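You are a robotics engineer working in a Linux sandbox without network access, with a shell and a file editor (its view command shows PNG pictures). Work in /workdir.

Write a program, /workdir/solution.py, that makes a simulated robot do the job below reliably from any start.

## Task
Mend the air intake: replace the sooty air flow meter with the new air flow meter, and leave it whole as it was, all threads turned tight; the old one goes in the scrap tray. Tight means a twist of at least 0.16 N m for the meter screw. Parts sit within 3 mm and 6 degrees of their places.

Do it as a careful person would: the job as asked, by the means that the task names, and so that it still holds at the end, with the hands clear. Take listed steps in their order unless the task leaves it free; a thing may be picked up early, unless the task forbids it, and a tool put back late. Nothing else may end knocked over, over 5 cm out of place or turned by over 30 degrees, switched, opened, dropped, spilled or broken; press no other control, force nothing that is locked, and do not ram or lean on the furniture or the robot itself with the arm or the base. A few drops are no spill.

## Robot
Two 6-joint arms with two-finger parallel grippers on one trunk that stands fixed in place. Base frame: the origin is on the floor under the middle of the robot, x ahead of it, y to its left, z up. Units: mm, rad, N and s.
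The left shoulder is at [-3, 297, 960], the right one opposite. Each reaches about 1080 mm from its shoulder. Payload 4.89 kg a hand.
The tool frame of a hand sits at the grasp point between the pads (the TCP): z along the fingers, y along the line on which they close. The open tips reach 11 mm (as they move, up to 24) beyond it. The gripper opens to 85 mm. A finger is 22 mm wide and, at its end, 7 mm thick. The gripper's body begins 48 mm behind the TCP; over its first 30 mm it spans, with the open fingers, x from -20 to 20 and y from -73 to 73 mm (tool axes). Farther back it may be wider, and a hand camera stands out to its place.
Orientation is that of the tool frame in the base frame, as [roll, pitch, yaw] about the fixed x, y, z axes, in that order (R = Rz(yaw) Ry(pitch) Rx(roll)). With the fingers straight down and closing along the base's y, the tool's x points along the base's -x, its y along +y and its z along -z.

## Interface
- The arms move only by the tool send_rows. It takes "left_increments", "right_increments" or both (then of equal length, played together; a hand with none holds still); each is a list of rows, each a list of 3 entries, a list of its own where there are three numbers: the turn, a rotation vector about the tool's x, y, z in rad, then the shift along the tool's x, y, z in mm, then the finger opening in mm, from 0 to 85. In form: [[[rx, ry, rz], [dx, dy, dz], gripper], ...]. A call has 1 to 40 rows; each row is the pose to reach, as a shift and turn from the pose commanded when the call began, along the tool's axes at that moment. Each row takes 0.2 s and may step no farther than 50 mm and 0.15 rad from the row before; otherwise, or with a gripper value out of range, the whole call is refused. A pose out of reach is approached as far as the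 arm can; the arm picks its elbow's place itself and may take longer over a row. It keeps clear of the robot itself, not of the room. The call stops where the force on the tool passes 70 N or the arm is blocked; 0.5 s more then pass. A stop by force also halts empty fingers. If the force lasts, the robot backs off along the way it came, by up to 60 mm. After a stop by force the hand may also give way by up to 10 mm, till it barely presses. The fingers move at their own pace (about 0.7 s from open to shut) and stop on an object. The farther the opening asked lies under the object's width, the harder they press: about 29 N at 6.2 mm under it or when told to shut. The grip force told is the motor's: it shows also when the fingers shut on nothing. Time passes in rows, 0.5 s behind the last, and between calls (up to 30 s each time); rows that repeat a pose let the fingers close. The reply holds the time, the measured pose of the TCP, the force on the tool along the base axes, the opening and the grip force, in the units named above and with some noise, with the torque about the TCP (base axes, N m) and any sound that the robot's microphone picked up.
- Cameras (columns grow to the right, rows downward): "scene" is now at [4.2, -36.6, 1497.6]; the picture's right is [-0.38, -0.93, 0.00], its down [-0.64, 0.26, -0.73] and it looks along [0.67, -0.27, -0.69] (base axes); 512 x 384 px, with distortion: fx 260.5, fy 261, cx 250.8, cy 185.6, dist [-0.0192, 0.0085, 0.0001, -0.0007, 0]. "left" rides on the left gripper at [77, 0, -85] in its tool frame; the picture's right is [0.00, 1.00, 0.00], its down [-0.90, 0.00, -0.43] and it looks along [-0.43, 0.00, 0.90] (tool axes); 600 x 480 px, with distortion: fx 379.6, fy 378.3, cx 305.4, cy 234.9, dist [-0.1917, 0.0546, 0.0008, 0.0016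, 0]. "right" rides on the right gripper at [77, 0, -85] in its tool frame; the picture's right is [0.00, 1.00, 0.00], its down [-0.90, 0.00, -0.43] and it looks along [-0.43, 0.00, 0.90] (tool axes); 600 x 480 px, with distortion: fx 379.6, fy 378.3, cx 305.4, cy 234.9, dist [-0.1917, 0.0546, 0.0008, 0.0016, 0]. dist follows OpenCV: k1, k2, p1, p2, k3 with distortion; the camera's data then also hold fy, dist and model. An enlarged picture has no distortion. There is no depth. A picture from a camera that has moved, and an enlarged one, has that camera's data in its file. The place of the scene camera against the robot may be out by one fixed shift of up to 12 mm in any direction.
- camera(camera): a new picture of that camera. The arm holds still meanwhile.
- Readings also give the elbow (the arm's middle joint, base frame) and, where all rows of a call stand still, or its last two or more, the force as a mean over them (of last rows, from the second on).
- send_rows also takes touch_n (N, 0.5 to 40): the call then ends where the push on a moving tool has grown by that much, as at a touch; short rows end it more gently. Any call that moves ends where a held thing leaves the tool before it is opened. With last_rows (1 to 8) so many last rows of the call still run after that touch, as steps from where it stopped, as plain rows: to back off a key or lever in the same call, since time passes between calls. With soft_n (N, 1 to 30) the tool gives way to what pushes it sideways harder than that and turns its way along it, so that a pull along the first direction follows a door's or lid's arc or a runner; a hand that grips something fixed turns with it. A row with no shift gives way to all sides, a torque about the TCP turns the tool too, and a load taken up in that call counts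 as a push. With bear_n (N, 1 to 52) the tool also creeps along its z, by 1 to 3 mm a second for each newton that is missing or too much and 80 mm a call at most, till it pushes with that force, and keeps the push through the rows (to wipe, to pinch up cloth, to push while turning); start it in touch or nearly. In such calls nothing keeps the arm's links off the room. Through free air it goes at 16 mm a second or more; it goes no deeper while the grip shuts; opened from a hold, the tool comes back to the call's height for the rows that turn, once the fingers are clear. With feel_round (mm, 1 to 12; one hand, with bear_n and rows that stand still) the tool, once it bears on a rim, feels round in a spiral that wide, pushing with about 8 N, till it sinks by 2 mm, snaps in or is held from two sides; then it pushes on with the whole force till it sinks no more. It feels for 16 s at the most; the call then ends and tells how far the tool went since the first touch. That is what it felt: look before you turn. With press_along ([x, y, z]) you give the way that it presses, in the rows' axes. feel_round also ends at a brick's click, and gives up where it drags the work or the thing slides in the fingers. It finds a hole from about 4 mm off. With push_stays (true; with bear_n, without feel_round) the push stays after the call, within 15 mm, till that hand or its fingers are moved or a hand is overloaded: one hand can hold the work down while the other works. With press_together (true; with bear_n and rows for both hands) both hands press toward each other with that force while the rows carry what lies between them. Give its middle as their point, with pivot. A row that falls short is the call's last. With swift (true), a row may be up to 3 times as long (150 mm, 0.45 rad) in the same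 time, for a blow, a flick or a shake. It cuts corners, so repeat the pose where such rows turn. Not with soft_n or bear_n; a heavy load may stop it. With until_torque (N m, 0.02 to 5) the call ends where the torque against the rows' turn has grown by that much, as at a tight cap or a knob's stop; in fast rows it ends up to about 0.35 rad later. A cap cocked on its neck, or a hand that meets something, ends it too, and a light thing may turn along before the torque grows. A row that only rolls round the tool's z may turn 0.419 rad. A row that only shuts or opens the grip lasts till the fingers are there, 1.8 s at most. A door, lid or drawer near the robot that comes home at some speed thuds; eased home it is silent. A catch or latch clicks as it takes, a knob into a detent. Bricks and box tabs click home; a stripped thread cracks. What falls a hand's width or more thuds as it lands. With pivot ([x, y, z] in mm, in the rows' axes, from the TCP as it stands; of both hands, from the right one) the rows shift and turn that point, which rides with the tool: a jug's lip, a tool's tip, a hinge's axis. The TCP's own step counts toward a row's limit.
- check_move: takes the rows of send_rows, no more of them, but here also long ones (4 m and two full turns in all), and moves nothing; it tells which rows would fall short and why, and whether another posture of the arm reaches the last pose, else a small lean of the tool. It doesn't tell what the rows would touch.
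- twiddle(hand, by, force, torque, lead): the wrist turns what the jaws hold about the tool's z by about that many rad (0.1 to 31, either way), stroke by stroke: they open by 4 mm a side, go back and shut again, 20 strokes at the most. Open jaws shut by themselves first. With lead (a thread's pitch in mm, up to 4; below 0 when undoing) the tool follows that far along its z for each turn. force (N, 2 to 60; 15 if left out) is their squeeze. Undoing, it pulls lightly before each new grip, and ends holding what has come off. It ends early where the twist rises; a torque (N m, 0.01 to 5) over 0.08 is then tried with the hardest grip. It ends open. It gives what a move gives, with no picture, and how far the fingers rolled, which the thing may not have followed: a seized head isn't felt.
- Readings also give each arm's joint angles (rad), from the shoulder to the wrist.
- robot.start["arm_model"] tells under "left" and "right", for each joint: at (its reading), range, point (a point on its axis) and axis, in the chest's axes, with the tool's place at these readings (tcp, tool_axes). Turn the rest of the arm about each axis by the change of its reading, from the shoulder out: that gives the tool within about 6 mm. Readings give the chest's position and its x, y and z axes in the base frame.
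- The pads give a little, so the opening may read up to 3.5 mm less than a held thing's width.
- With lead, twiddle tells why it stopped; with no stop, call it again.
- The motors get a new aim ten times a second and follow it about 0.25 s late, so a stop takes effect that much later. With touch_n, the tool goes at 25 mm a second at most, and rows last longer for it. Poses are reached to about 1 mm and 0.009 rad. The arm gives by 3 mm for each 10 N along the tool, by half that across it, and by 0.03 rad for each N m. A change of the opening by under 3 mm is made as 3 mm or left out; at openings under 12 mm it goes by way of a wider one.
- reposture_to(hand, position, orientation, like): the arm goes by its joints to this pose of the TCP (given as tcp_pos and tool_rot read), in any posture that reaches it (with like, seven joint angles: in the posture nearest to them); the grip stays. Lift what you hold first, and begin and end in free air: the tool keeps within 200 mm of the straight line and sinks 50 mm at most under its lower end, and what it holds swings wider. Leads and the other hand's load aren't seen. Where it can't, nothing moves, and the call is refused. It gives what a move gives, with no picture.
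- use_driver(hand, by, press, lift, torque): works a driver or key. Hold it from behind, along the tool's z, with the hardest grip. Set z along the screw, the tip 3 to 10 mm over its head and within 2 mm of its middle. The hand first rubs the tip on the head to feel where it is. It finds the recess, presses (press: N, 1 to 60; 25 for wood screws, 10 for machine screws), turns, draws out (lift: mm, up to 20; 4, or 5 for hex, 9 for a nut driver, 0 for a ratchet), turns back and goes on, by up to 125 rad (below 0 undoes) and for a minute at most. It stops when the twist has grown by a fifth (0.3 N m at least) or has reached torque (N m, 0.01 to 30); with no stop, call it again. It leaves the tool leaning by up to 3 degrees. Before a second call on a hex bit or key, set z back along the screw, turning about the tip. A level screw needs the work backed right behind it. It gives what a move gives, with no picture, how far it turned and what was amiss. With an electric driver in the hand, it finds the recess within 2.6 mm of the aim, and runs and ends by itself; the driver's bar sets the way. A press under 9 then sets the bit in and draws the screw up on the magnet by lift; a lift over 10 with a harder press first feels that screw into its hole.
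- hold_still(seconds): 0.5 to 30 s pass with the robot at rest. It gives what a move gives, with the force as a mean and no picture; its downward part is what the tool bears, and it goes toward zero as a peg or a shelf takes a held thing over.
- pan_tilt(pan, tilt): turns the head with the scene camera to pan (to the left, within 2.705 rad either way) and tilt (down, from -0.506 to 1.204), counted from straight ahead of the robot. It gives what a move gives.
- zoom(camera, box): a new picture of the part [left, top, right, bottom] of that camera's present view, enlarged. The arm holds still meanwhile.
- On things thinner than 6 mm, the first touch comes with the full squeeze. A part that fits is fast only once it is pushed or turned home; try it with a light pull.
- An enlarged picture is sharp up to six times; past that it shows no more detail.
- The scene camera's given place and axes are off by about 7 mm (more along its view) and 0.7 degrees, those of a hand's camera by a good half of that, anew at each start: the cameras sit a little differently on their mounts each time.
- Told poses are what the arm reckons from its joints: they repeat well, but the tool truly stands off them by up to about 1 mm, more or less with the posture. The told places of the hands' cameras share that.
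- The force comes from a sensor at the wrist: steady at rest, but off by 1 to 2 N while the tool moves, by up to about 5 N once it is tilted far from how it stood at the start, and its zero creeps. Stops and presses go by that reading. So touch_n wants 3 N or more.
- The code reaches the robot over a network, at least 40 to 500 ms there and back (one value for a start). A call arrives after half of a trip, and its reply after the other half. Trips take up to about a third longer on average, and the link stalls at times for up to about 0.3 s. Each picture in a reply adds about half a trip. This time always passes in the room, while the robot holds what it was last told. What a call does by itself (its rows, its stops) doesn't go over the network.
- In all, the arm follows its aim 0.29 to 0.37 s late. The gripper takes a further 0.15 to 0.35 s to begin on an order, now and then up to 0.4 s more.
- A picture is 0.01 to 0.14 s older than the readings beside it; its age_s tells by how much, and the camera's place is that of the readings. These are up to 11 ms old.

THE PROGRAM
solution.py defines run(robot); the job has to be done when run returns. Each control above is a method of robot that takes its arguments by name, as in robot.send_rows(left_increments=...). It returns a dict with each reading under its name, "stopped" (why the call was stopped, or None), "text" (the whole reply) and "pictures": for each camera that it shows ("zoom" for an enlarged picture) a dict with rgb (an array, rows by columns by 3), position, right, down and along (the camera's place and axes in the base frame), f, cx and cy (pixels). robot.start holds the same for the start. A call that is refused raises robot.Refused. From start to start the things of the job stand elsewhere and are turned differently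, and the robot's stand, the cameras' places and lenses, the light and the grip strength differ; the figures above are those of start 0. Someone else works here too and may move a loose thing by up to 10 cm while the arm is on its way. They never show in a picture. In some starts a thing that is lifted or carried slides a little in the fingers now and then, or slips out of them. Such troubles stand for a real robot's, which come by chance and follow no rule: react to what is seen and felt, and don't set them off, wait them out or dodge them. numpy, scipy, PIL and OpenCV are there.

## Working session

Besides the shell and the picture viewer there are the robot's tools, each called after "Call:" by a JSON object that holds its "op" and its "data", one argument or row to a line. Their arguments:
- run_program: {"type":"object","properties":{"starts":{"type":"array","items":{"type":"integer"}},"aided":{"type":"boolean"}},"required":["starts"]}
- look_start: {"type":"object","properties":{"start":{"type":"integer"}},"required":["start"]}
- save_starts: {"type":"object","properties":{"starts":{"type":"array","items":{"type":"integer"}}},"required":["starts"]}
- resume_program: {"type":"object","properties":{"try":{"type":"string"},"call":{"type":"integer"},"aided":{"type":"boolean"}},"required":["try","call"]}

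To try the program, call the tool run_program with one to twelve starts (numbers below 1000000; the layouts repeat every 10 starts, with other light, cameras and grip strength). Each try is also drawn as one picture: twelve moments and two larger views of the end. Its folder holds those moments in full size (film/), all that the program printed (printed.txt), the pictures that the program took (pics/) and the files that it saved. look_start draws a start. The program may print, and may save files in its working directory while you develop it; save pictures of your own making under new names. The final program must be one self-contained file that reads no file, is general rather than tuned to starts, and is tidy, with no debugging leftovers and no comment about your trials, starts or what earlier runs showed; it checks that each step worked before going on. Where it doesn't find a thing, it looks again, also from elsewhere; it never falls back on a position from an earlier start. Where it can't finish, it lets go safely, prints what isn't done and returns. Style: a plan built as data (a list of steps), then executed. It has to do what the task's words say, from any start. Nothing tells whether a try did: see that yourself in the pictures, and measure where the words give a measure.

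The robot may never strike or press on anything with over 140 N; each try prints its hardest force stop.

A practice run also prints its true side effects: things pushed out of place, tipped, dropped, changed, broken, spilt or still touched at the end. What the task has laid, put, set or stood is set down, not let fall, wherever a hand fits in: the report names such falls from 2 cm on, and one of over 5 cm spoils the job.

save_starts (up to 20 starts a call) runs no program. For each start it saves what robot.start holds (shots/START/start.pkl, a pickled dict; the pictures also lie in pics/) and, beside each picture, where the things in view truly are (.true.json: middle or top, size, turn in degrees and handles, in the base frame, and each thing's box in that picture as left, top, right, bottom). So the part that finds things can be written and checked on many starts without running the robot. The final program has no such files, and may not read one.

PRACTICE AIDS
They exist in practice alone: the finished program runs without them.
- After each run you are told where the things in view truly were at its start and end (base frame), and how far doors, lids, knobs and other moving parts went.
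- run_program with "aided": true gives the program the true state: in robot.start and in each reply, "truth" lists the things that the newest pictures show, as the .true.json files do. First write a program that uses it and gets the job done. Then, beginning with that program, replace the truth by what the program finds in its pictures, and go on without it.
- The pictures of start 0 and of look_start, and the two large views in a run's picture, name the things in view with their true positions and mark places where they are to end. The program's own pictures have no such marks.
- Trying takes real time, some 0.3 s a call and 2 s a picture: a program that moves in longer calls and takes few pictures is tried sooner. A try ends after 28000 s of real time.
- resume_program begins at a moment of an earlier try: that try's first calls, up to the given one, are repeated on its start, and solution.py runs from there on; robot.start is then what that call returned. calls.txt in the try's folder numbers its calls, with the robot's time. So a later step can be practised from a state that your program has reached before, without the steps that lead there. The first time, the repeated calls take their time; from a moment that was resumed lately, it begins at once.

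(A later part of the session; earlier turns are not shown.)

Call:
{"op": "run_program", "data": {
  "starts": [100,101,103,104,105,106,108,109,110,112,117,118]
}}

```text
start 100: the program ran to its end; ended at 1465 s after 686 calls; force stops 0; side effects: none; picture: runs/051_start100/film.png
truly, at the start (base frame, mm): new air flow meter middle [630.0, -183.0, 777.0], turned 97.0 degrees; meter screw middle [799.0, -248.0, 837.0], turned -45.0 degrees; meter screw middle [822.0, -294.0, 837.0], turned -45.0 degrees; sooty air flow meter middle [816.0, -265.0, 822.0], turned -45.0 degrees; scrap tray top [926.0, -513.0, 744.0], turned -47.0 degrees; meter stand middle [615.0, -119.0, 765.0], turned -34.0 degrees
truly, at the end (base frame, mm): new air flow meter middle [816.0, -265.0, 822.0], turned -45.0 degrees; meter screw middle [799.0, -248.0, 838.0], turned -162.0 degrees; meter screw middle [822.0, -294.0, 838.0], turned -159.0 degrees; sooty air flow meter middle [936.0, -519.0, 758.0], turned 60.0 degrees; scrap tray top [926.0, -513.0, 744.0], turned -47.0 degrees
sked; the commanded pose now lies on the row's line, as far along as the tool g
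[ 643 1388.8] feel [P([1030.55 -397.27  844.17] y154.2 t160.0), 5.00, 2.50] -> 8.03 r p=[1030.1 -397.3  852.2] f=[-0.3  0.3  0.4] m=[-0.06 -0.07 -0.01] w=26.9 q5=0.35 
[ 644 1390.3]   grip [40.90] -> 41.00 r p=[1030.1 -397.3  852.1] f=[-0.6  0.8 -0.1] m=[-0.09 -0.07 -0.02] w=41.0 q5=0.35 
[ 645 1392.3] let_go [] -> None  
[ 651 1399.8] find_near [driver] -> P([1033.6  -399.3   745.84] y-25.0 t0.2)  
[ 651 1399.8]      shares [0.9]
[ 651 1399.8] ==== 20 lay the old meter in the scrap tray
[ 654 1402.7]   find_standing [tray] -> P([ 926.58 -513.88  740.84] y132.8 t0.0)  
[ 655 1402.7] tray_holds_meter [] -> False  
[ 661 1414.3] find_near [old meter] -> P([635.63 -89.61 790.84] y-45.5 t0.0)  
[ 661 1414.3]      shares [0.61, 0.57]
[ 661 1414.3] choose_grasp  -> G(w28.0 z[ 0.    0.5  -0.87] y[-1.  0.  0.])  
[ 664 1419.8]   still_there [old meter] -> True  
[ 664 1419.8]        shares [0.95]
[ 665 1423.7]   feel [P([629.39 -95.75 824.7 ] y-135.5 t150.0), 6.00, 5.00] -> -0.27 r p=[630.2 -95.8 824.7] f=[-0.3  0.1  0.6] m=[-0.04  0.06 -0.07] w=41.0 q5=-0.50 
[ 666 1425.4]   grip [0.00] -> 28.10 r p=[629.2 -95.6 824.5] f=[-0.4  0.4  0.6] m=[-0.04  0.01 -0.08] w=28.1 q5=-0.50 
[ 666 1425.4] take [old meter, G(w28.0 z[ 0.    0.5  -0.87] y[-1.  0.  0.])] -> None  
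[ 667 1430.0] feel [P([629.49 -95.72 909.65] y-135.6 t150.0), 15.00, 5.00] -> 0.05 r p=[629.2 -95.7 909.6] f=[-0.6  0.   0.5] m=[-0.05  0.02 -0.08] w=28.1 q5=-0.50 
[ 667 1430.0] place_for_load  -> P([ 917.72 -508.19  767.76] y60.0 t68.3)  
[ 670 1435.6] still_stands [tray] -> False  
[ 673 1439.6] find_standing [tray] -> P([ 926.91 -513.9   740.84] y132.9 t0.0)  
[ 673 1439.6] place_for_load  -> P([ 918.05 -508.21  767.76] y60.0 t68.3)  
[ 676 1448.9]      stop: stopped in row 23 (right hand): the force on the tool changed by as much as was asked; the commanded pose now lies on the row's line, as far along as the tool g
[ 676 1448.9] feel [P([ 893.43 -493.99  779.91] y-30.0 t141.7), 5.00, 2.50] -> 11.00 r p=[ 894.3 -493.8  790.9] f=[-0.1  0.5  0.1] m=[-0.12  0.01 -0.05] w=28.1 q5=-2.87 
[ 677 1450.7]   grip [42.10] -> 41.70 r p=[ 894.2 -493.8  790.9] f=[-0.5  1.   0.1] m=[-0.1   0.04 -0.06] w=41.7 q5=-2.88 
[ 678 1452.7] let_go [] -> None  
[ 681 1456.2]   find_standing [tray] -> P([ 926.65 -513.74  740.84] y132.9 t0.0)  
[ 682 1456.2] tray_holds_meter [] -> True  
[ 682 1456.2] ==== 21 take the hands clear
[ 686 1465.2] end

start 101: the program ran to its end; ended at 1024 s after 539 calls; force stops 0; side effects: none; picture: runs/051_start101/film.png
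truly, at the start (base frame, mm): new air flow meter middle [713.0, -68.0, 776.0], turned -2.0 degrees; meter screw middle [799.0, -248.0, 837.0], turned -45.0 degrees; meter screw middle [822.0, -294.0, 837.0], turned -45.0 degrees; sooty air flow meter middle [816.0, -265.0, 822.0], turned -45.0 degrees; scrap tray top [931.0, -511.0, 744.0], turned -71.0 degrees; meter stand middle [663.0, -60.0, 765.0], turned -20.0 degrees
truly, at the end (base frame, mm): new air flow meter middle [816.0, -265.0, 822.0], turned -45.0 degrees; meter screw middle [799.0, -248.0, 838.0], turned -129.0 degrees; meter screw middle [822.0, -294.0, 838.0], turned -142.0 degrees; sooty air flow meter middle [930.0, -513.0, 758.0], turned 30.0 degrees; scrap tray top [931.0, -511.0, 744.0], turned -71.0 degrees
  0.  -0.8] m=[-0.02 -0.01  0.02] w=26.7 q5=-0.22 
[ 501  963.8]      stop: stopped in row 18 (right hand): the force on the tool changed by as much as was asked; the commanded pose now lies on the row's line, as far along as the tool g
[ 501  963.8] feel [P([1042.73 -337.41  843.59] y-171.0 t155.0), 5.00, 2.50] -> 6.01 r p=[1042.4 -337.1  849.6] f=[-0.2  0.4  0.9] m=[-0.04 -0.05  0.  ] w=26.7 q5=-0.21 
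[ 502  965.3]   grip [40.70] -> 40.90 r p=[1042.3 -337.2  849.5] f=[-0.3  0.1  0.1] m=[-0.02  0.    0.02] w=40.9 q5=-0.21 
[ 503  967.0] let_go [] -> None  
[ 509  972.2] find_near [driver] -> P([1047.27 -337.06  743.93] y10.3 t0.3)  
[ 509  972.2]      shares [0.86]
[ 509  972.2] ==== 20 lay the old meter in the scrap tray
[ 512  975.5]   find_standing [tray] -> P([ 929.28 -512.    740.03] y108.8 t0.0)  
[ 513  975.5] tray_holds_meter [] -> False  
[ 519  985.6] find_near [old meter] -> P([674.   -26.93 790.03] y-29.9 t0.0)  
[ 519  985.6]      shares [0.75, 0.72]
[ 519  985.6] choose_grasp  -> G(w28.0 z[ 0.    0.5  -0.87] y[-1.  0.  0.])  
[ 522  990.7]   still_there [old meter] -> True  
[ 522  990.7]        shares [0.95]
[ 523  993.9]   feel [P([669.64 -34.52 823.89] y-119.9 t150.0), 6.00, 5.00] -> 0.03 r p=[669.5 -34.5 823.9] f=[-0.4 -0.3  0.3] m=[ 0.   -0.04  0.02] w=40.9 q5=-0.72 
[ 524  995.6]   grip [0.00] -> 28.10 r p=[669.6 -34.6 824.1] f=[ 0.1 -0.2  0.8] m=[ 0.03 -0.02  0.06] w=28.1 q5=-0.72 
[ 524  995.6] take [old meter, G(w28.0 z[ 0.    0.5  -0.87] y[-1.  0.  0.])] -> None  
[ 525  999.8] feel [P([669.61 -34.54 908.94] y-119.9 t150.0), 15.00, 5.00] -> 0.04 r p=[669.6 -34.7 908.9] f=[ 0.1  0.4 -1.1] m=[ 0.   -0.01  0.  ] w=28.1 q5=-0.72 
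[ 525  999.8] place_for_load  -> P([ 924.45 -502.64  766.96] y30.0 t68.3)  
[ 528 1005.8] still_stands [tray] -> True  
[ 529 1011.2]      stop: stopped in row 24 (right hand): the force on the tool changed by as much as was asked; the commanded pose now lies on the row's line, as far along as the tool g
[ 529 1011.2] feel [P([ 910.34 -478.2   779.66] y-60.0 t141.7), 5.00, 2.50] -> 8.35 r p=[ 910.9 -478.6  788. ] f=[-1.1  1.1  2.9] m=[-0.01 -0.05  0.04] w=28.1 q5=-2.29 
[ 530 1012.5]   grip [42.10] -> 41.60 r p=[ 910.9 -478.6  787.9] f=[-1.4  0.9  1.8] m=[ 0.02 -0.04  0.06] w=41.6 q5=-2.29 
[ 531 1014.2] let_go [] -> None  
[ 534 1016.6]   find_standing [tray] -> P([ 929.19 -512.09  740.03] y108.8 t0.0)  
[ 535 1016.6] tray_holds_meter [] -> True  
[ 535 1016.6] ==== 21 take the hands clear
[ 539 1023.5] end

start 103: the program ran to its end; ended at 1115 s after 556 calls; force stops 0; side effects: none; picture: runs/051_start103/film.png
truly, at the start (base frame, mm): new air flow meter middle [646.0, -178.0, 757.0], turned -123.0 degrees; meter screw middle [834.0, -212.0, 837.0], turned -45.0 degrees; sooty air flow meter middle [851.0, -230.0, 822.0], turned -45.0 degrees; scrap tray top [923.0, -430.0, 744.0], turned -59.0 degrees; meter stand middle [653.0, -57.0, 765.0], turned -34.0 degrees
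truly, at the end (base frame, mm): new air flow meter middle [851.0, -230.0, 822.0], turned -45.0 degrees; meter screw middle [834.0, -212.0, 838.0], turned 144.0 degrees; meter screw middle [858.0, -258.0, 838.0], turned -139.0 degrees; sooty air flow meter middle [924.0, -428.0, 758.0], turned 30.0 degrees; scrap tray top [923.0, -430.0, 744.0], turned -59.0 degrees
312.8  882.4] f=[ 0.  -0.3  0. ] m=[0.01 0.03 0.07] w=26.8 q5=-0.28 
[ 518 1055.8]      stop: stopped in row 18 (right hand): the force on the tool changed by as much as was asked; the commanded pose now lies on the row's line, as far along as the tool g
[ 518 1055.8] feel [P([1035.69 -312.78  839.42] y-165.8 t160.0), 5.00, 2.50] -> 7.49 r p=[1036.5 -312.5  846.9] f=[ 0.  -0.9  1.9] m=[0.1  0.02 0.11] w=26.8 q5=-0.28 
[ 519 1057.2]   grip [40.80] -> 40.80 r p=[1036.5 -312.5  846.9] f=[-0.1 -0.6  0.8] m=[0.07 0.02 0.1 ] w=40.8 q5=-0.28 
[ 520 1059.0] let_go [] -> None  
[ 526 1065.8] find_near [driver] -> P([1040.85 -311.82  744.11] y12.3 t0.2)  
[ 526 1065.8]      shares [0.88]
[ 526 1065.8] ==== 20 lay the old meter in the scrap tray
[ 529 1068.6]   find_standing [tray] -> P([ 923.7  -427.32  739.45] y120.5 t0.0)  
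[ 530 1068.6] tray_holds_meter [] -> False  
[ 536 1077.7] find_near [old meter] -> P([674.4  -27.83 789.45] y-45.0 t0.0)  
[ 536 1077.7]      shares [0.74, 0.58]
[ 536 1077.7] choose_grasp  -> G(w28.0 z[ 0.    0.71 -0.71] y[-1.  0.  0.])  
[ 539 1082.0]   still_there [old meter] -> True  
[ 539 1082.0]        shares [0.9]
[ 540 1085.4]   feel [P([665.64 -36.58 821.85] y-135.0 t135.0), 6.00, 5.00] -> -0.68 r p=[665.9 -36.1 821.4] f=[-0.4 -0.4  1. ] m=[-0.03  0.05  0.08] w=40.8 q5=-0.40 
[ 541 1087.0]   grip [0.00] -> 27.90 r p=[665.9 -36.1 821.4] f=[ 0.  -0.4  0.6] m=[0.02 0.08 0.13] w=27.9 q5=-0.40 
[ 541 1087.0] take [old meter, G(w28.0 z[ 0.    0.71 -0.71] y[-1.  0.  0.])] -> None  
[ 542 1091.3] feel [P([665.76 -36.37 906.65] y-134.9 t135.0), 15.00, 5.00] -> 0.15 r p=[665.8 -36.3 906.5] f=[0. 0. 0.] m=[0.   0.04 0.04] w=27.9 q5=-0.40 
[ 542 1091.3] place_for_load  -> P([ 918.87 -417.96  766.37] y30.0 t68.3)  
[ 545 1096.3] still_stands [tray] -> True  
[ 546 1101.8]      stop: stopped in row 24 (right hand): the force on the tool changed by as much as was asked; the commanded pose now lies on the row's line, as far along as the tool g
[ 546 1101.8] feel [P([ 906.22 -396.04  781.2 ] y-60.0 t156.7), 5.00, 2.50] -> 8.27 r p=[ 906.5 -395.3  789.5] f=[-0.3 -0.8  0.1] m=[-0.01 -0.15  0.1 ] w=27.9 q5=-2.16 
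[ 547 1103.2]   grip [41.90] -> 41.60 r p=[ 906.5 -395.3  789.5] f=[-0.4 -0.6 -1.4] m=[ 0.   -0.11  0.08] w=41.6 q5=-2.16 
[ 548 1105.0] let_go [] -> None  
[ 551 1107.2]   find_standing [tray] -> P([ 923.05 -431.01  739.45] y120.7 t0.0)  
[ 552 1107.2] tray_holds_meter [] -> True  
[ 552 1107.2] ==== 21 take the hands clear
[ 556 1114.7] end

start 104: the program ran to its end; ended at 1151 s after 590 calls; force stops 0; side effects: none; picture: runs/051_start104/film.png
truly, at the start (base frame, mm): new air flow meter middle [706.0, -135.0, 757.0], turned 83.0 degrees; sooty air flow meter middle [851.0, -230.0, 822.0], turned -45.0 degrees; scrap tray top [953.0, -499.0, 744.0], turned -49.0 degrees; meter stand middle [661.0, -74.0, 765.0], turned -45.0 degrees
truly, at the end (base frame, mm): new air flow meter middle [851.0, -230.0, 822.0], turned -45.0 degrees; meter screw middle [834.0, -212.0, 838.0], turned -154.0 degrees; meter screw middle [858.0, -258.0, 838.0], turned -170.0 degrees; sooty air flow meter middle [953.0, -498.0, 758.0], turned 30.0 degrees; scrap tray top [953.0, -499.0, 744.0], turned -49.0 degrees
0.5 -0.4] m=[-0.06 -0.07  0.03] w=26.8 q5=0.32 
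[ 552 1095.0]      stop: stopped in row 18 (right hand): the force on the tool changed by as much as was asked; the commanded pose now lies on the row's line, as far along as the tool g
[ 552 1095.0] feel [P([1040.87 -320.02  841.87] y159.9 t155.0), 5.00, 2.50] -> 7.13 r p=[1041.3 -319.9  849. ] f=[-0.1  0.   0.8] m=[-0.03 -0.02  0.05] w=26.8 q5=0.33 
[ 553 1096.6]   grip [40.80] -> 40.80 r p=[1041.3 -319.9  849. ] f=[-0.5  0.   0.3] m=[-0.02 -0.04  0.06] w=40.8 q5=0.33 
[ 554 1098.5] let_go [] -> None  
[ 560 1103.4] find_near [driver] -> P([1045.47 -320.89  744.26] y-20.0 t0.3)  
[ 560 1103.4]      shares [0.95]
[ 560 1103.4] ==== 20 lay the old meter in the scrap tray
[ 563 1105.7]   find_standing [tray] -> P([ 953.63 -499.74  739.27] y131.1 t0.0)  
[ 564 1105.7] tray_holds_meter [] -> False  
[ 570 1115.1] find_near [old meter] -> P([635.45 -99.98 789.27] y-59.5 t0.0)  
[ 570 1115.1]      shares [0.7, 0.58]
[ 570 1115.1] choose_grasp  -> G(w28.0 z[ 0.    0.5  -0.87] y[-1.  0.  0.])  
[ 573 1119.4]   still_there [old meter] -> True  
[ 573 1119.4]        shares [0.97]
[ 574 1122.7]   feel [P([ 627.9  -104.42  823.13] y-149.5 t150.0), 6.00, 5.00] -> 0.40 r p=[ 627.5 -104.4  823.4] f=[ 0.  -0.8  0.4] m=[0.04 0.04 0.07] w=40.8 q5=-0.25 
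[ 575 1124.2]   grip [0.00] -> 27.90 r p=[ 627.5 -104.4  823.3] f=[ 0.1 -1.   0.1] m=[0.07 0.02 0.09] w=27.9 q5=-0.25 
[ 575 1124.2] take [old meter, G(w28.0 z[ 0.    0.5  -0.87] y[-1.  0.  0.])] -> None  
[ 576 1128.4] feel [P([ 627.73 -104.41  908.22] y-149.5 t150.0), 15.00, 5.00] -> 0.42 r p=[ 627.5 -104.3  907.8] f=[ 0.2 -0.8 -0.7] m=[0.1  0.02 0.05] w=27.9 q5=-0.25 
[ 576 1128.4] place_for_load  -> P([ 948.81 -490.38  766.19] y30.0 t68.3)  
[ 579 1132.3] still_stands [tray] -> True  
[ 580 1137.7]      stop: stopped in row 23 (right hand): the force on the tool changed by as much as was asked; the commanded pose now lies on the row's line, as far along as the tool g
[ 580 1137.7] feel [P([ 934.63 -465.83  779.26] y-60.0 t141.7), 5.00, 2.50] -> 8.24 r p=[ 934.7 -465.5  787.5] f=[-1.6  1.   1.7] m=[-0.03 -0.15  0.17] w=27.9 q5=-2.27 
[ 581 1139.1]   grip [41.90] -> 42.00 r p=[ 934.7 -465.5  787.5] f=[-1.6  0.9  0.8] m=[ 0.   -0.13  0.18] w=42.0 q5=-2.27 
[ 582 1140.8] let_go [] -> None  
[ 585 1143.7]   find_standing [tray] -> P([ 953.63 -499.69  739.27] y131.1 t0.0)  
[ 586 1143.7] tray_holds_meter [] -> True  
[ 586 1143.7] ==== 21 take the hands clear
[ 590 1150.9] end

start 105: the program ran to its end; ended at 1079 s after 581 calls; force stops 0; side effects: none; picture: runs/051_start105/film.png
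truly, at the start (base frame, mm): new air flow meter middle [517.0, -115.0, 757.0], turned -26.0 degrees; meter screw middle [799.0, -247.0, 837.0], turned -45.0 degrees; meter screw middle [822.0, -293.0, 837.0], turned -45.0 degrees; sooty air flow meter middle [816.0, -265.0, 822.0], turned -45.0 degrees; scrap tray top [902.0, -478.0, 744.0], turned -45.0 degrees; meter stand middle [626.0, -110.0, 765.0], turned -45.0 degrees
truly, at the end (base frame, mm): new air flow meter middle [816.0, -265.0, 822.0], turned -45.0 degrees; meter screw middle [799.0, -247.0, 837.0], turned -156.0 degrees; meter screw middle [822.0, -293.0, 838.0], turned -157.0 degrees; sooty air flow meter middle [901.0, -476.0, 758.0], turned 60.0 degrees; scrap tray top [902.0, -478.0, 744.0], turned -45.0 degrees
=[-0.3  0.1 -0.4] m=[ 0.03 -0.07 -0.01] w=26.8 q5=-0.69 
[ 543 1022.3]      stop: stopped in row 18 (right hand): the force on the tool changed by as much as was asked; the commanded pose now lies on the row's line, as far along as the tool g
[ 543 1022.3] feel [P([1008.34 -365.61  840.24] y-146.7 t165.0), 5.00, 2.50] -> 8.26 r p=[1008.5 -365.3  848.5] f=[-0.4  0.4  0.9] m=[-0.01 -0.11 -0.02] w=26.8 q5=-0.69 
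[ 544 1023.6]   grip [40.80] -> 40.80 r p=[1008.5 -365.3  848.5] f=[0.  0.6 0.2] m=[-0.03 -0.01  0.  ] w=40.8 q5=-0.69 
[ 545 1025.3] let_go [] -> None  
[ 551 1031.3] find_near [driver] -> P([1010.72 -363.47  744.87] y-26.9 t0.1)  
[ 551 1031.3]      shares [0.87]
[ 551 1031.3] ==== 20 lay the old meter in the scrap tray
[ 554 1033.7]   find_standing [tray] -> P([ 901.54 -475.71  739.57] y134.7 t0.0)  
[ 555 1033.7] tray_holds_meter [] -> False  
[ 561 1042.2] find_near [old meter] -> P([651.79 -83.22 789.57] y-60.3 t0.0)  
[ 561 1042.2]      shares [0.6, 0.52]
[ 561 1042.2] choose_grasp  -> G(w28.0 z[ 0.    0.5  -0.87] y[-1.  0.  0.])  
[ 564 1046.4]   still_there [old meter] -> True  
[ 564 1046.4]        shares [0.96]
[ 565 1049.6]   feel [P([644.19 -87.56 823.43] y-150.3 t150.0), 6.00, 5.00] -> 0.38 r p=[643.8 -87.8 823.6] f=[-0.3  0.3  0.1] m=[ 0.02 -0.08 -0.01] w=40.8 q5=-0.22 
[ 566 1051.1]   grip [0.00] -> 28.10 r p=[643.8 -87.8 823.8] f=[-0.1  0.5  0.4] m=[ 0.02 -0.11 -0.01] w=28.1 q5=-0.22 
[ 566 1051.1] take [old meter, G(w28.0 z[ 0.    0.5  -0.87] y[-1.  0.  0.])] -> None  
[ 567 1055.3] feel [P([644.02 -87.66 908.55] y-150.2 t150.0), 15.00, 5.00] -> 0.25 r p=[644.4 -88.1 908.3] f=[-0.6  0.  -0.9] m=[ 0.07 -0.15 -0.01] w=28.1 q5=-0.22 
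[ 567 1055.3] place_for_load  -> P([ 892.68 -470.02  766.49] y60.0 t68.3)  
[ 570 1060.6] still_stands [tray] -> True  
[ 571 1066.0]      stop: stopped in row 23 (right hand): the force on the tool changed by as much as was asked; the commanded pose now lies on the row's line, as far along as the tool g
[ 571 1066.0] feel [P([ 868.25 -455.91  779.63] y-30.0 t141.7), 5.00, 2.50] -> 8.56 r p=[ 868.3 -456.   788.2] f=[ 0.3 -1.3  2. ] m=[ 0.23 -0.03  0.14] w=28.1 q5=-2.83 
[ 572 1067.5]   grip [42.10] -> 41.60 r p=[ 868.3 -456.   788.1] f=[ 0.  -1.3  1. ] m=[0.26 0.02 0.13] w=41.6 q5=-2.83 
[ 573 1069.2] let_go [] -> None  
[ 576 1072.0]   find_standing [tray] -> P([ 902.51 -477.85  739.57] y134.7 t0.0)  
[ 577 1072.0] tray_holds_meter [] -> True  
[ 577 1072.0] ==== 21 take the hands clear
[ 581 1079.0] end

start 106: the program ran to its end; ended at 1090 s after 561 calls; force stops 0; side effects: none; picture: runs/051_start106/film.png
truly, at the start (base frame, mm): new air flow meter middle [571.0, -18.0, 757.0], turned -1.0 degrees; meter screw middle [799.0, -247.0, 837.0], turned -45.0 degrees; meter screw middle [822.0, -293.0, 837.0], turned -45.0 degrees; sooty air flow meter middle [816.0, -265.0, 822.0], turned -45.0 degrees; scrap tray top [985.0, -486.0, 744.0], turned -10.0 degrees; meter stand middle [626.0, -110.0, 765.0], turned -45.0 degrees; leaflet middle [911.0, 23.0, 873.0], turned -35.0 degrees
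truly, at the end (base frame, mm): new air flow meter middle [816.0, -265.0, 822.0], turned -45.0 degrees; meter screw middle [799.0, -247.0, 837.0], turned -132.0 degrees; meter screw middle [822.0, -293.0, 838.0], turned -122.0 degrees; sooty air flow meter middle [984.0, -485.0, 758.0], turned 90.0 degrees; scrap tray top [985.0, -486.0, 744.0], turned -10.0 degrees
39.4 -294.7  886.4] f=[ 1.6  0.4 -2.6] m=[0.   0.13 0.  ] w=26.8 q5=-0.28 
[ 522 1021.8]      stop: stopped in row 18 (right hand): the force on the tool changed by as much as was asked; the commanded pose now lies on the row's line, as far along as the tool g
[ 522 1021.8] feel [P([1039.1  -295.17  843.81] y-164.5 t155.0), 5.00, 2.50] -> 6.80 r p=[1039.7 -294.7  850.6] f=[ 1.8  0.3 -1.1] m=[0.03 0.15 0.03] w=26.8 q5=-0.28 
[ 523 1023.1]   grip [40.80] -> 41.20 r p=[1039.7 -294.7  850.6] f=[ 1.9  0.4 -1.7] m=[0.   0.16 0.01] w=41.2 q5=-0.28 
[ 524 1024.9] let_go [] -> None  
[ 530 1032.0] find_near [driver] -> P([1045.23 -293.68  744.83] y14.2 t0.2)  
[ 530 1032.0]      shares [0.96]
[ 530 1032.0] ==== 20 lay the old meter in the scrap tray
[ 533 1034.5]   find_standing [tray] -> P([ 984.24 -485.4   739.69] y-10.0 t0.0)  
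[ 534 1034.5] tray_holds_meter [] -> False  
[ 540 1044.3] find_near [old meter] -> P([651.49 -83.87 789.69] y-59.6 t0.0)  
[ 540 1044.3]      shares [0.73, 0.62]
[ 540 1044.3] choose_grasp  -> G(w28.0 z[ 0.    0.5  -0.87] y[-1.  0.  0.])  
[ 543 1048.5]   still_there [old meter] -> True  
[ 543 1048.5]        shares [0.93]
[ 544 1051.6]   feel [P([643.93 -88.3  823.55] y-149.6 t150.0), 6.00, 5.00] -> 0.42 r p=[644.2 -88.5 824.1] f=[ 2.4  0.  -2.3] m=[0.11 0.21 0.1 ] w=40.8 q5=-0.23 
[ 545 1052.9]   grip [0.00] -> 28.10 r p=[644.2 -88.5 824.2] f=[ 2.7  0.5 -1.8] m=[0.05 0.22 0.08] w=28.1 q5=-0.23 
[ 545 1052.9] take [old meter, G(w28.0 z[ 0.    0.5  -0.87] y[-1.  0.  0.])] -> None  
[ 546 1057.1] feel [P([644.05 -88.39 908.81] y-149.8 t150.0), 15.00, 5.00] -> -0.19 r p=[643.9 -88.4 909. ] f=[ 3.   0.1 -3.8] m=[0.13 0.21 0.08] w=28.1 q5=-0.23 
[ 546 1057.1] place_for_load  -> P([ 973.73 -484.9   766.61] y90.0 t68.3)  
[ 549 1064.3] still_stands [tray] -> True  
[ 550 1069.8]      stop: stopped in row 24 (right hand): the force on the tool changed by as much as was asked; the commanded pose now lies on the row's line, as far along as the tool g
[ 550 1069.8] feel [P([ 944.94 -484.9   779.35] y-0.0 t141.7), 5.00, 2.50] -> 9.46 r p=[ 944.9 -484.5  788.8] f=[ 2.3 -0.4 -0.8] m=[0.06 0.1  0.02] w=28.1 q5=2.93 
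[ 551 1071.2]   grip [42.10] -> 42.00 r p=[ 944.9 -484.4  788.7] f=[ 2.  -0.4 -1.7] m=[0.08 0.12 0.05] w=42.0 q5=2.93 
[ 552 1072.9] let_go [] -> None  
[ 555 1080.1]   find_standing [tray] -> P([ 984.18 -485.31  739.69] y-9.9 t0.0)  
[ 556 1080.1] tray_holds_meter [] -> True  
[ 556 1080.1] ==== 21 take the hands clear
[ 561 1089.7] end

start 108: the program ran to its end; ended at 1101 s after 564 calls; force stops 0; side effects: none; picture: runs/051_start108/film.png
truly, at the start (base frame, mm): new air flow meter middle [627.0, 10.0, 776.0], turned 152.0 degrees; meter screw middle [799.0, -248.0, 837.0], turned -45.0 degrees; meter screw middle [822.0, -294.0, 837.0], turned -45.0 degrees; sooty air flow meter middle [816.0, -265.0, 822.0], turned -45.0 degrees; scrap tray top [1005.0, -469.0, 744.0], turned -43.0 degrees; meter stand middle [655.0, -33.0, 765.0], turned -50.0 degrees
truly, at the end (base frame, mm): new air flow meter middle [816.0, -265.0, 822.0], turned -45.0 degrees; meter screw middle [799.0, -248.0, 838.0], turned -130.0 degrees; meter screw middle [822.0, -294.0, 838.0], turned -121.0 degrees; sooty air flow meter middle [1006.0, -468.0, 758.0], turned 60.0 degrees; scrap tray top [1005.0, -469.0, 744.0], turned -43.0 degrees
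.6 -0.3] m=[ 0.11 -0.13  0.03] w=26.8 q5=-0.30 
[ 526 1041.0]      stop: stopped in row 18 (right hand): the force on the tool changed by as much as was asked; the commanded pose now lies on the row's line, as far along as the tool g
[ 526 1041.0] feel [P([1003.83 -248.91  838.13] y-161.2 t165.0), 5.00, 2.50] -> 6.67 r p=[1004.3 -249.4  844.8] f=[-0.2 -0.8  0.5] m=[ 0.1  -0.08  0.03] w=26.8 q5=-0.30 
[ 527 1042.3]   grip [40.80] -> 40.70 r p=[1004.3 -249.4  844.7] f=[-0.1 -1.  -0.1] m=[ 0.11 -0.03  0.02] w=40.7 q5=-0.30 
[ 528 1044.0] let_go [] -> None  
[ 534 1050.5] find_near [driver] -> P([1007.13 -249.25  743.77] y-41.0 t0.4)  
[ 534 1050.5]      shares [0.86]
[ 534 1050.5] ==== 20 lay the old meter in the scrap tray
[ 537 1053.0]   find_standing [tray] -> P([1005.42 -467.66  738.57] y136.7 t0.0)  
[ 538 1053.0] tray_holds_meter [] -> False  
[ 544 1062.1] find_near [old meter] -> P([682.62  -8.93 788.57] y-60.8 t0.0)  
[ 544 1062.1]      shares [0.64, 0.62]
[ 544 1062.1] choose_grasp  -> G(w28.0 z[ 0.    0.5  -0.87] y[-1.  0.  0.])  
[ 547 1066.4]   still_there [old meter] -> True  
[ 547 1066.4]        shares [0.99]
[ 548 1069.5]   feel [P([674.98 -13.2  822.42] y-150.8 t150.0), 6.00, 5.00] -> -0.53 r p=[674.7 -12.7 821.8] f=[-1.7 -1.4  0.3] m=[ 0.12 -0.21  0.03] w=40.7 q5=-0.12 
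[ 549 1071.0]   grip [0.00] -> 27.90 r p=[674.7 -12.7 822. ] f=[-1.  -1.2  0.1] m=[ 0.12 -0.16  0.05] w=27.9 q5=-0.11 
[ 549 1071.0] take [old meter, G(w28.0 z[ 0.    0.5  -0.87] y[-1.  0.  0.])] -> None  
[ 550 1075.2] feel [P([674.86 -12.98 907.2 ] y-150.8 t150.1), 15.00, 5.00] -> -0.70 r p=[675.  -12.9 907.9] f=[-1.  -0.8 -1. ] m=[ 0.08 -0.17  0.  ] w=27.9 q5=-0.11 
[ 550 1075.2] place_for_load  -> P([ 996.56 -461.97  765.49] y60.0 t68.3)  
[ 553 1080.7] still_stands [tray] -> True  
[ 554 1086.1]      stop: stopped in row 23 (right hand): the force on the tool changed by as much as was asked; the commanded pose now lies on the row's line, as far along as the tool g
[ 554 1086.1] feel [P([ 972.62 -448.14  777.91] y-30.0 t141.7), 5.00, 2.50] -> 9.20 r p=[ 973.3 -448.1  787.1] f=[-1.1  0.2  2. ] m=[ 0.   -0.13  0.05] w=27.9 q5=-2.81 
[ 555 1087.4]   grip [41.90] -> 41.60 r p=[ 973.2 -448.1  787.1] f=[-1.6  0.3  1.3] m=[ 0.   -0.11  0.04] w=41.6 q5=-2.81 
[ 556 1089.1] let_go [] -> None  
[ 559 1093.0]   find_standing [tray] -> P([1005.7  -468.91  738.57] y136.9 t0.0)  
[ 560 1093.0] tray_holds_meter [] -> True  
[ 560 1093.0] ==== 21 take the hands clear
[ 564 1100.7] end

start 109: the program ran to its end; ended at 1141 s after 593 calls; force stops 0; side effects: none; picture: runs/051_start109/film.png
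truly, at the start (base frame, mm): new air flow meter middle [609.0, -209.0, 757.0], turned -41.0 degrees; meter screw middle [799.0, -248.0, 837.0], turned -45.0 degrees; meter screw middle [822.0, -294.0, 837.0], turned -45.0 degrees; sooty air flow meter middle [816.0, -265.0, 822.0], turned -45.0 degrees; scrap tray top [906.0, -483.0, 744.0], turned -63.0 degrees; meter stand middle [626.0, -110.0, 765.0], turned -45.0 degrees
truly, at the end (base frame, mm): new air flow meter middle [816.0, -265.0, 822.0], turned -45.0 degrees; meter screw middle [799.0, -248.0, 838.0], turned -153.0 degrees; meter screw middle [822.0, -294.0, 838.0], turned -166.0 degrees; sooty air flow meter middle [906.0, -483.0, 758.0], turned 31.0 degrees; scrap tray top [906.0, -483.0, 744.0], turned -63.0 degrees
.4  886.1] f=[-0.5 -0.1  0.6] m=[0.05 0.03 0.05] w=26.9 q5=0.07 
[ 555 1084.2]      stop: stopped in row 18 (right hand): the force on the tool changed by as much as was asked; the commanded pose now lies on the row's line, as far along as the tool g
[ 555 1084.2] feel [P([1048.6  -334.95  842.61] y173.3 t155.0), 5.00, 2.50] -> 7.60 r p=[1049.  -335.3  850.2] f=[0.  0.2 1.9] m=[0.   0.02 0.03] w=26.9 q5=0.07 
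[ 556 1085.5]   grip [40.90] -> 41.30 r p=[1049.  -335.3  850.2] f=[-0.3  0.2  1.7] m=[0.   0.07 0.01] w=41.3 q5=0.07 
[ 557 1087.3] let_go [] -> None  
[ 563 1092.4] find_near [driver] -> P([1053.03 -335.36  745.24] y-7.9 t0.2)  
[ 563 1092.4]      shares [0.93]
[ 563 1092.4] ==== 20 lay the old meter in the scrap tray
[ 566 1094.9]   find_standing [tray] -> P([ 905.39 -483.04  740.45] y116.7 t0.0)  
[ 567 1094.9] tray_holds_meter [] -> False  
[ 573 1104.4] find_near [old meter] -> P([651.77 -83.59 790.45] y-60.0 t0.0)  
[ 573 1104.4]      shares [0.72, 0.7]
[ 573 1104.4] choose_grasp  -> G(w28.0 z[ 0.    0.71 -0.71] y[-1.  0.  0.])  
[ 576 1109.0]   still_there [old meter] -> True  
[ 576 1109.0]        shares [0.98]
[ 577 1112.3]   feel [P([641.04 -89.77 822.84] y-150.0 t135.0), 6.00, 5.00] -> -0.05 r p=[641.2 -89.6 823. ] f=[-0.8  0.   1.4] m=[-0.02  0.06  0.01] w=40.8 q5=-0.20 
[ 578 1113.9]   grip [0.00] -> 28.00 r p=[641.2 -89.8 823.1] f=[-0.9 -0.2  1.4] m=[0.03 0.03 0.01] w=28.0 q5=-0.20 
[ 578 1113.9] take [old meter, G(w28.0 z[ 0.    0.71 -0.71] y[-1.  0.  0.])] -> None  
[ 579 1118.2] feel [P([641.11 -89.75 907.94] y-150.1 t135.1), 15.00, 5.00] -> -0.16 r p=[641.2 -89.7 908.1] f=[-0.5  0.2  0.8] m=[ 0.01  0.07 -0.02] w=28.0 q5=-0.20 
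[ 579 1118.2] place_for_load  -> P([ 900.56 -473.68  767.37] y30.0 t68.3)  
[ 582 1123.2] still_stands [tray] -> True  
[ 583 1128.7]      stop: stopped in row 24 (right hand): the force on the tool changed by as much as was asked; the commanded pose now lies on the row's line, as far along as the tool g
[ 583 1128.7] feel [P([ 887.68 -451.37  782.7 ] y-60.0 t156.7), 5.00, 2.50] -> 8.50 r p=[ 888.  -451.4  791.2] f=[-0.8 -0.6  2.3] m=[ 0.11 -0.11  0.12] w=28.0 q5=-2.24 
[ 584 1130.1]   grip [42.00] -> 41.90 r p=[ 888.  -451.4  791.2] f=[-1.1 -0.3  1.5] m=[ 0.12 -0.1   0.09] w=41.9 q5=-2.24 
[ 585 1131.8] let_go [] -> None  
[ 588 1134.0]   find_standing [tray] -> P([ 905.4  -483.23  740.45] y116.7 t0.0)  
[ 589 1134.0] tray_holds_meter [] -> True  
[ 589 1134.0] ==== 21 take the hands clear
[ 593 1141.1] end

start 110: the program ran to its end; ended at 1022 s after 545 calls; force stops 0; side effects: none; picture: runs/051_start110/film.png
truly, at the start (base frame, mm): new air flow meter middle [630.0, -182.0, 777.0], turned 97.0 degrees; meter screw middle [799.0, -247.0, 837.0], turned -45.0 degrees; meter screw middle [822.0, -293.0, 837.0], turned -45.0 degrees; sooty air flow meter middle [816.0, -265.0, 822.0], turned -45.0 degrees; scrap tray top [926.0, -513.0, 744.0], turned -47.0 degrees; meter stand middle [615.0, -119.0, 765.0], turned -34.0 degrees
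truly, at the end (base frame, mm): new air flow meter middle [816.0, -265.0, 822.0], turned -45.0 degrees; meter screw middle [799.0, -247.0, 838.0], turned -158.0 degrees; meter screw middle [822.0, -293.0, 838.0], turned -147.0 degrees; sooty air flow meter middle [927.0, -513.0, 758.0], turned 60.0 degrees; scrap tray top [926.0, -513.0, 744.0], turned -47.0 degrees
6.2  884. ] f=[ 0.4 -0.6 -1.1] m=[0.06 0.06 0.  ] w=26.8 q5=0.33 
[ 507  965.1]      stop: stopped in row 18 (right hand): the force on the tool changed by as much as was asked; the commanded pose now lies on the row's line, as far along as the tool g
[ 507  965.1] feel [P([1031.4  -396.02  840.98] y155.3 t160.0), 5.00, 2.50] -> 7.82 r p=[1031.5 -396.3  848.8] f=[ 0.8 -0.5 -0.1] m=[0.02 0.05 0.02] w=26.8 q5=0.33 
[ 508  966.4]   grip [40.80] -> 40.90 r p=[1031.5 -396.3  848.8] f=[ 0.4 -0.5 -0.4] m=[0.04 0.07 0.03] w=40.9 q5=0.33 
[ 509  968.0] let_go [] -> None  
[ 515  974.1] find_near [driver] -> P([1036.   -398.46  744.38] y36.8 t0.4)  
[ 515  974.1]      shares [0.87]
[ 515  974.1] ==== 20 lay the old meter in the scrap tray
[ 518  976.1]   find_standing [tray] -> P([ 926.58 -513.68  739.74] y133.1 t0.0)  
[ 519  976.1] tray_holds_meter [] -> False  
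[ 525  985.3] find_near [old meter] -> P([635.67 -89.17 789.74] y-44.9 t0.0)  
[ 525  985.3]      shares [0.79, 0.57]
[ 525  985.3] choose_grasp  -> G(w28.0 z[ 0.    0.5  -0.87] y[-1.  0.  0.])  
[ 528  989.8]   still_there [old meter] -> True  
[ 528  989.8]        shares [0.94]
[ 529  993.0]   feel [P([629.49 -95.37 823.6 ] y-134.9 t150.0), 6.00, 5.00] -> 0.04 r p=[629.2 -95.2 823.6] f=[0.9 0.8 0.2] m=[-0.12  0.14  0.02] w=40.9 q5=-0.51 
[ 530  994.5]   grip [0.00] -> 27.90 r p=[629.2 -95.2 823.8] f=[1.  0.7 0.6] m=[-0.07  0.15  0.04] w=27.9 q5=-0.51 
[ 530  994.5] take [old meter, G(w28.0 z[ 0.    0.5  -0.87] y[-1.  0.  0.])] -> None  
[ 531  998.7] feel [P([629.36 -95.29 908.65] y-135.0 t150.1), 15.00, 5.00] -> 0.15 r p=[629.2 -95.5 908.5] f=[ 0.9  0.6 -0.2] m=[-0.1   0.15  0.02] w=27.9 q5=-0.51 
[ 531  998.7] place_for_load  -> P([ 917.72 -507.99  766.66] y60.0 t68.3)  
[ 534 1003.8] still_stands [tray] -> True  
[ 535 1009.2]      stop: stopped in row 23 (right hand): the force on the tool changed by as much as was asked; the commanded pose now lies on the row's line, as far along as the tool g
[ 535 1009.2] feel [P([ 893.31 -493.89  779.39] y-30.0 t141.7), 5.00, 2.50] -> 9.01 r p=[ 893.8 -493.9  788.4] f=[ 1.3  0.1 -0.6] m=[-0.13  0.02 -0.06] w=27.9 q5=-2.88 
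[ 536 1010.6]   grip [41.90] -> 41.60 r p=[ 893.8 -493.8  788.4] f=[ 1.1  0.2 -1.2] m=[-0.11  0.07 -0.08] w=41.6 q5=-2.88 
[ 537 1012.3] let_go [] -> None  
[ 540 1015.1]   find_standing [tray] -> P([ 926.85 -513.79  739.74] y133.2 t0.0)  
[ 541 1015.1] tray_holds_meter [] -> True  
[ 541 1015.1] ==== 21 take the hands clear
[ 545 1022.0] end

start 112: the program ran to its end; ended at 1134 s after 567 calls; force stops 0; side effects: none; picture: runs/051_start112/film.png
truly, at the start (base frame, mm): new air flow meter middle [893.0, 50.0, 755.0], turned -134.0 degrees; sooty air flow meter middle [887.0, -195.0, 822.0], turned -45.0 degrees; scrap tray top [966.0, -405.0, 744.0], turned -33.0 degrees; meter stand middle [772.0, 24.0, 765.0], turned -38.0 degrees
truly, at the end (base frame, mm): new air flow meter middle [887.0, -195.0, 822.0], turned -45.0 degrees; meter screw middle [893.0, -223.0, 838.0], turned -179.0 degrees; sooty air flow meter middle [966.0, -405.0, 758.0], turned 60.0 degrees; scrap tray top [966.0, -405.0, 744.0], turned -33.0 degrees
  0.8 -1.6] m=[-0.08 -0.22 -0.07] w=26.9 q5=-0.23 
[ 528 1069.7]      stop: stopped in row 18 (right hand): the force on the tool changed by as much as was asked; the commanded pose now lies on the row's line, as far along as the tool g
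[ 528 1069.7] feel [P([1062.08 -259.3   845.16] y-164.6 t150.0), 5.00, 2.50] -> 6.64 r p=[1062.  -259.1  851.8] f=[-0.4  0.5 -0.1] m=[-0.03 -0.15 -0.07] w=26.9 q5=-0.23 
[ 529 1071.2]   grip [40.90] -> 40.70 r p=[1062.  -259.1  851.8] f=[-0.8  0.9 -0.7] m=[-0.09 -0.14 -0.1 ] w=40.7 q5=-0.23 
[ 530 1073.1] let_go [] -> None  
[ 536 1079.5] find_near [driver] -> P([1067.69 -257.44  744.49] y16.4 t0.2)  
[ 536 1079.5]      shares [0.8]
[ 536 1079.5] ==== 20 lay the old meter in the scrap tray
[ 539 1082.4]   find_standing [tray] -> P([ 965.54 -403.33  739.69] y147.1 t0.0)  
[ 540 1082.4] tray_holds_meter [] -> False  
[ 546 1092.9] find_near [old meter] -> P([793.79  53.81 789.69] y-44.7 t0.0)  
[ 546 1092.9]      shares [0.63, 0.56]
[ 546 1092.9] choose_grasp  -> G(w28.0 z[ 0.    0.5  -0.87] y[-1.  0.  0.])  
[ 549 1097.9]   still_there [old meter] -> True  
[ 549 1097.9]        shares [0.98]
[ 550 1101.5]   feel [P([787.63  47.59 823.55] y-134.7 t150.0), 6.00, 5.00] -> -0.51 r p=[787.4  47.9 823. ] f=[-1.5  0.9 -0.7] m=[-0.08 -0.22 -0.13] w=40.7 q5=-0.39 
[ 551 1103.0]   grip [0.00] -> 28.10 r p=[787.4  47.9 823.4] f=[-1.5  1.  -0.1] m=[-0.08 -0.22 -0.12] w=28.1 q5=-0.38 
[ 551 1103.0] take [old meter, G(w28.0 z[ 0.    0.5  -0.87] y[-1.  0.  0.])] -> None  
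[ 552 1107.4] feel [P([787.53  47.72 908.41] y-134.7 t150.1), 15.00, 5.00] -> 0.21 r p=[787.1  47.3 908.2] f=[-1.3  0.8 -1.9] m=[-0.01 -0.25 -0.14] w=28.1 q5=-0.38 
[ 552 1107.4] place_for_load  -> P([ 956.68 -397.64  766.62] y60.0 t68.3)  
[ 555 1112.8] still_stands [tray] -> True  
[ 556 1118.6]      stop: stopped in row 24 (right hand): the force on the tool changed by as much as was asked; the commanded pose now lies on the row's line, as far along as the tool g
[ 556 1118.6] feel [P([ 932.66 -383.77  779.  ] y-30.0 t141.7), 5.00, 2.50] -> 9.60 r p=[ 933.3 -384.2  788.6] f=[-0.7  1.8  0.3] m=[-0.2  -0.07 -0.12] w=28.1 q5=-2.75 
[ 557 1120.3]   grip [42.10] -> 41.60 r p=[ 933.3 -384.2  788.6] f=[-0.8  1.3 -0.8] m=[-0.17 -0.13 -0.07] w=41.6 q5=-2.75 
[ 558 1122.2] let_go [] -> None  
[ 561 1126.0]   find_standing [tray] -> P([ 965.03 -404.07  739.69] y147.1 t0.0)  
[ 562 1126.0] tray_holds_meter [] -> True  
[ 562 1126.0] ==== 21 take the hands clear
[ 567 1134.3] end

start 117: the program ran to its end; ended at 740 s after 467 calls; force stops 0; side effects: meter driver is still touched; picture: runs/051_start117/film.png
truly, at the start (base frame, mm): new air flow meter middle [667.0, -105.0, 757.0], turned -103.0 degrees; sooty air flow meter middle [887.0, -195.0, 822.0], turned -45.0 degrees; scrap tray top [973.0, -417.0, 744.0], turned -37.0 degrees; meter stand middle [726.0, -33.0, 765.0], turned -72.0 degrees
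truly, at the end (base frame, mm): new air flow meter middle [686.0, -44.0, 777.0], turned 74.0 degrees; meter screw middle [679.0, -68.0, 798.0], turned -4.0 degrees; meter screw middle [709.0, -7.0, 798.0], turned -4.0 degrees; sooty air flow meter middle [887.0, -195.0, 822.0], turned -45.0 degrees; scrap tray top [973.0, -417.0, 744.0], turned -37.0 degrees; green screwdriver middle [555.0, 136.0, 868.0], turned 29.0 degrees; meter stand middle [726.0, -33.0, 765.0], turned -72.0 degrees; leaflet middle [1093.0, 96.0, 873.0], turned -38.0 degrees
4 0.09 0.  ] w=8.9 q5=-2.28 
[ 256  469.3] take_screw [P([ 883.67 -199.34  835.3 ] y-45.2 t0.0), 1] -> True  
[ 260  481.0]        stop: stopped in row 10 (right hand): the force on the tool changed by as much as was asked; the commanded pose now lies on the row's line, as far along as the tool g
[ 260  481.0]   feel [P([708.88 -22.44 822.3 ] y74.1 t180.0), 3.00, 1.00] -> 3.00 r p=[708.8 -22.5 825.3] f=[0.4 0.  0.5] m=[0.02 0.04 0.01] w=8.9 q5=2.22 
[ 261  482.3]   grip [20.00] -> 20.40 r p=[708.8 -22.5 825.3] f=[ 0.2 -0.1  0.1] m=[0.   0.04 0.  ] w=20.4 q5=2.22 
[ 262  483.8] insert_screw [P([690.76 -45.87 790.3 ] y74.1 t0.0), 1] -> None  
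[ 280  507.6] see_loose_screw [P([690.76 -45.87 790.3 ] y74.1 t0.0), 1] -> None  
park the second screw in the new meter: the screw does not stand in the new meter's ear
[ 282  511.2]   grip [60.00] -> 60.50 r p=[680.8  19.  893.4] f=[ 0.2  0.2 -0.1] m=[-0.04  0.05  0.01] w=60.5 q5=-1.68 
[ 282  511.2] recover [] -> None  
[ 289  518.8] find_near [new meter] -> P([690.72 -45.77 790.3 ] y74.1 t0.0)  
[ 289  518.8]      shares [0.75, 0.73]
[ 307  544.3] see_loose_screw [P([ 883.67 -199.34  835.3 ] y-45.2 t0.0), 1] -> None  
[ 325  565.4] see_loose_screw [P([ 883.67 -199.34  835.3 ] y-45.2 t0.0), 1] -> None  
[ 343  584.9] see_loose_screw [P([690.72 -45.77 790.3 ] y74.1 t0.0), 1] -> None  
park the second screw in the new meter: the screw does not stand in the new meter's ear
[ 344  587.1] recover [] -> None  
[ 351  595.6] find_near [new meter] -> P([690.82 -45.79 790.3 ] y74.1 t0.0)  
[ 351  595.6]      shares [0.82, 0.75]
[ 369  621.0] see_loose_screw [P([ 883.67 -199.34  835.3 ] y-45.2 t0.0), 1] -> None  
[ 387  643.1] see_loose_screw [P([ 883.67 -199.34  835.3 ] y-45.2 t0.0), 1] -> None  
[ 405  662.5] see_loose_screw [P([690.82 -45.79 790.3 ] y74.1 t0.0), 1] -> None  
park the second screw in the new meter: the screw does not stand in the new meter's ear
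[ 406  664.7] recover [] -> None  
[ 413  672.4] find_near [new meter] -> P([690.64 -45.76 790.3 ] y74.1 t0.0)  
[ 413  672.4]      shares [0.65, 0.63]
[ 431  697.9] see_loose_screw [P([ 883.67 -199.34  835.3 ] y-45.2 t0.0), 1] -> None  
[ 449  720.0] see_loose_screw [P([ 883.67 -199.34  835.3 ] y-45.2 t0.0), 1] -> None  
[ 467  739.6] see_loose_screw [P([690.64 -45.76 790.3 ] y74.1 t0.0), 1] -> None  
park the second screw in the new meter: the screw does not stand in the new meter's ear
[ 467  739.6] FAILED park the second screw in the new meter
[ 467  739.6] end

start 118: the program ran to its end; ended at 1273 s after 686 calls; force stops 0; side effects: meter driver is still touched; picture: runs/051_start118/film.png
truly, at the start (base frame, mm): new air flow meter middle [627.0, 10.0, 776.0], turned 152.0 degrees; meter screw middle [799.0, -248.0, 837.0], turned -45.0 degrees; meter screw middle [822.0, -294.0, 837.0], turned -45.0 degrees; sooty air flow meter middle [816.0, -265.0, 822.0], turned -45.0 degrees; scrap tray top [1005.0, -469.0, 744.0], turned -43.0 degrees; meter stand middle [655.0, -33.0, 765.0], turned -50.0 degrees
truly, at the end (base frame, mm): new air flow meter middle [816.0, -265.0, 822.0], turned -45.0 degrees; meter screw middle [799.0, -248.0, 838.0], turned -149.0 degrees; sooty air flow meter middle [687.0, -6.0, 777.0], turned -60.0 degrees; green screwdriver middle [516.0, -121.0, 838.0], turned -58.0 degrees; meter stand middle [655.0, -33.0, 765.0], turned -50.0 degrees
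]   check_move False P([511.69 174.71 996.39] y150.0 t105.0) right hand would fall short: row 6 (row 6: the arm would meet the robot's body; short by 34.0 mm and 0.209 rad; no clear posture reaches the last pose from here; it does with the tool turned by [0.052, 0.192, -0.175] rad about the base axes)
[ 680 1264.4] pass_driver RAISED the right arm finds no way to [512. 175. 996.]
stand the driver in its rack: the right arm finds no way to [512. 175. 996.]
[ 681 1267.0] recover [] -> None  
[ 681 1267.0] choose_grasp  -> G(w27.0 z[ 0.34 -0.   -0.94] y[0. 1. 0.])  
[ 681 1267.0]   place_for_load  -> P([524.91 167.08 805.34] y120.0 t0.0)  
[ 682 1267.0]   check_move False P([511.69 174.71 996.39] y150.0 t105.0) right hand would fall short: row 6 (row 6: the arm would meet the robot's body; short by 34.0 mm and 0.209 rad; no clear posture reaches the last pose from here; it does with the tool turned by [0.052, 0.192, -0.175] rad about the base axes)
[ 682 1267.0] pass_driver RAISED the right arm finds no way to [512. 175. 996.]
stand the driver in its rack: the right arm finds no way to [512. 175. 996.]
[ 683 1269.8] recover [] -> None  
[ 683 1269.8] choose_grasp  -> G(w27.0 z[ 0.34 -0.   -0.94] y[0. 1. 0.])  
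[ 683 1269.8]   place_for_load  -> P([524.91 167.08 805.34] y120.0 t0.0)  
[ 684 1269.8]   check_move False P([511.69 174.71 996.39] y150.0 t105.0) right hand would fall short: row 6 (row 6: the arm would meet the robot's body; short by 34.0 mm and 0.209 rad; no clear posture reaches the last pose from here; it does with the tool turned by [0.052, 0.192, -0.175] rad about the base axes)
[ 684 1269.8] pass_driver RAISED the right arm finds no way to [512. 175. 996.]
stand the driver in its rack: the right arm finds no way to [512. 175. 996.]
[ 685 1272.5] recover [] -> None  
[ 685 1272.5] choose_grasp  -> G(w27.0 z[ 0.34 -0.   -0.94] y[0. 1. 0.])  
[ 685 1272.5]   place_for_load  -> P([524.91 167.08 805.34] y120.0 t0.0)  
[ 686 1272.5]   check_move False P([511.69 174.71 996.39] y150.0 t105.0) right hand would fall short: row 6 (row 6: the arm would meet the robot's body; short by 34.0 mm and 0.209 rad; no clear posture reaches the last pose from here; it does with the tool turned by [0.052, 0.192, -0.175] rad about the base axes)
[ 686 1272.5] pass_driver RAISED the right arm finds no way to [512. 175. 996.]
stand the driver in its rack: the right arm finds no way to [512. 175. 996.]
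[ 686 1272.5] FAILED stand the driver in its rack
[ 686 1272.5] end
```

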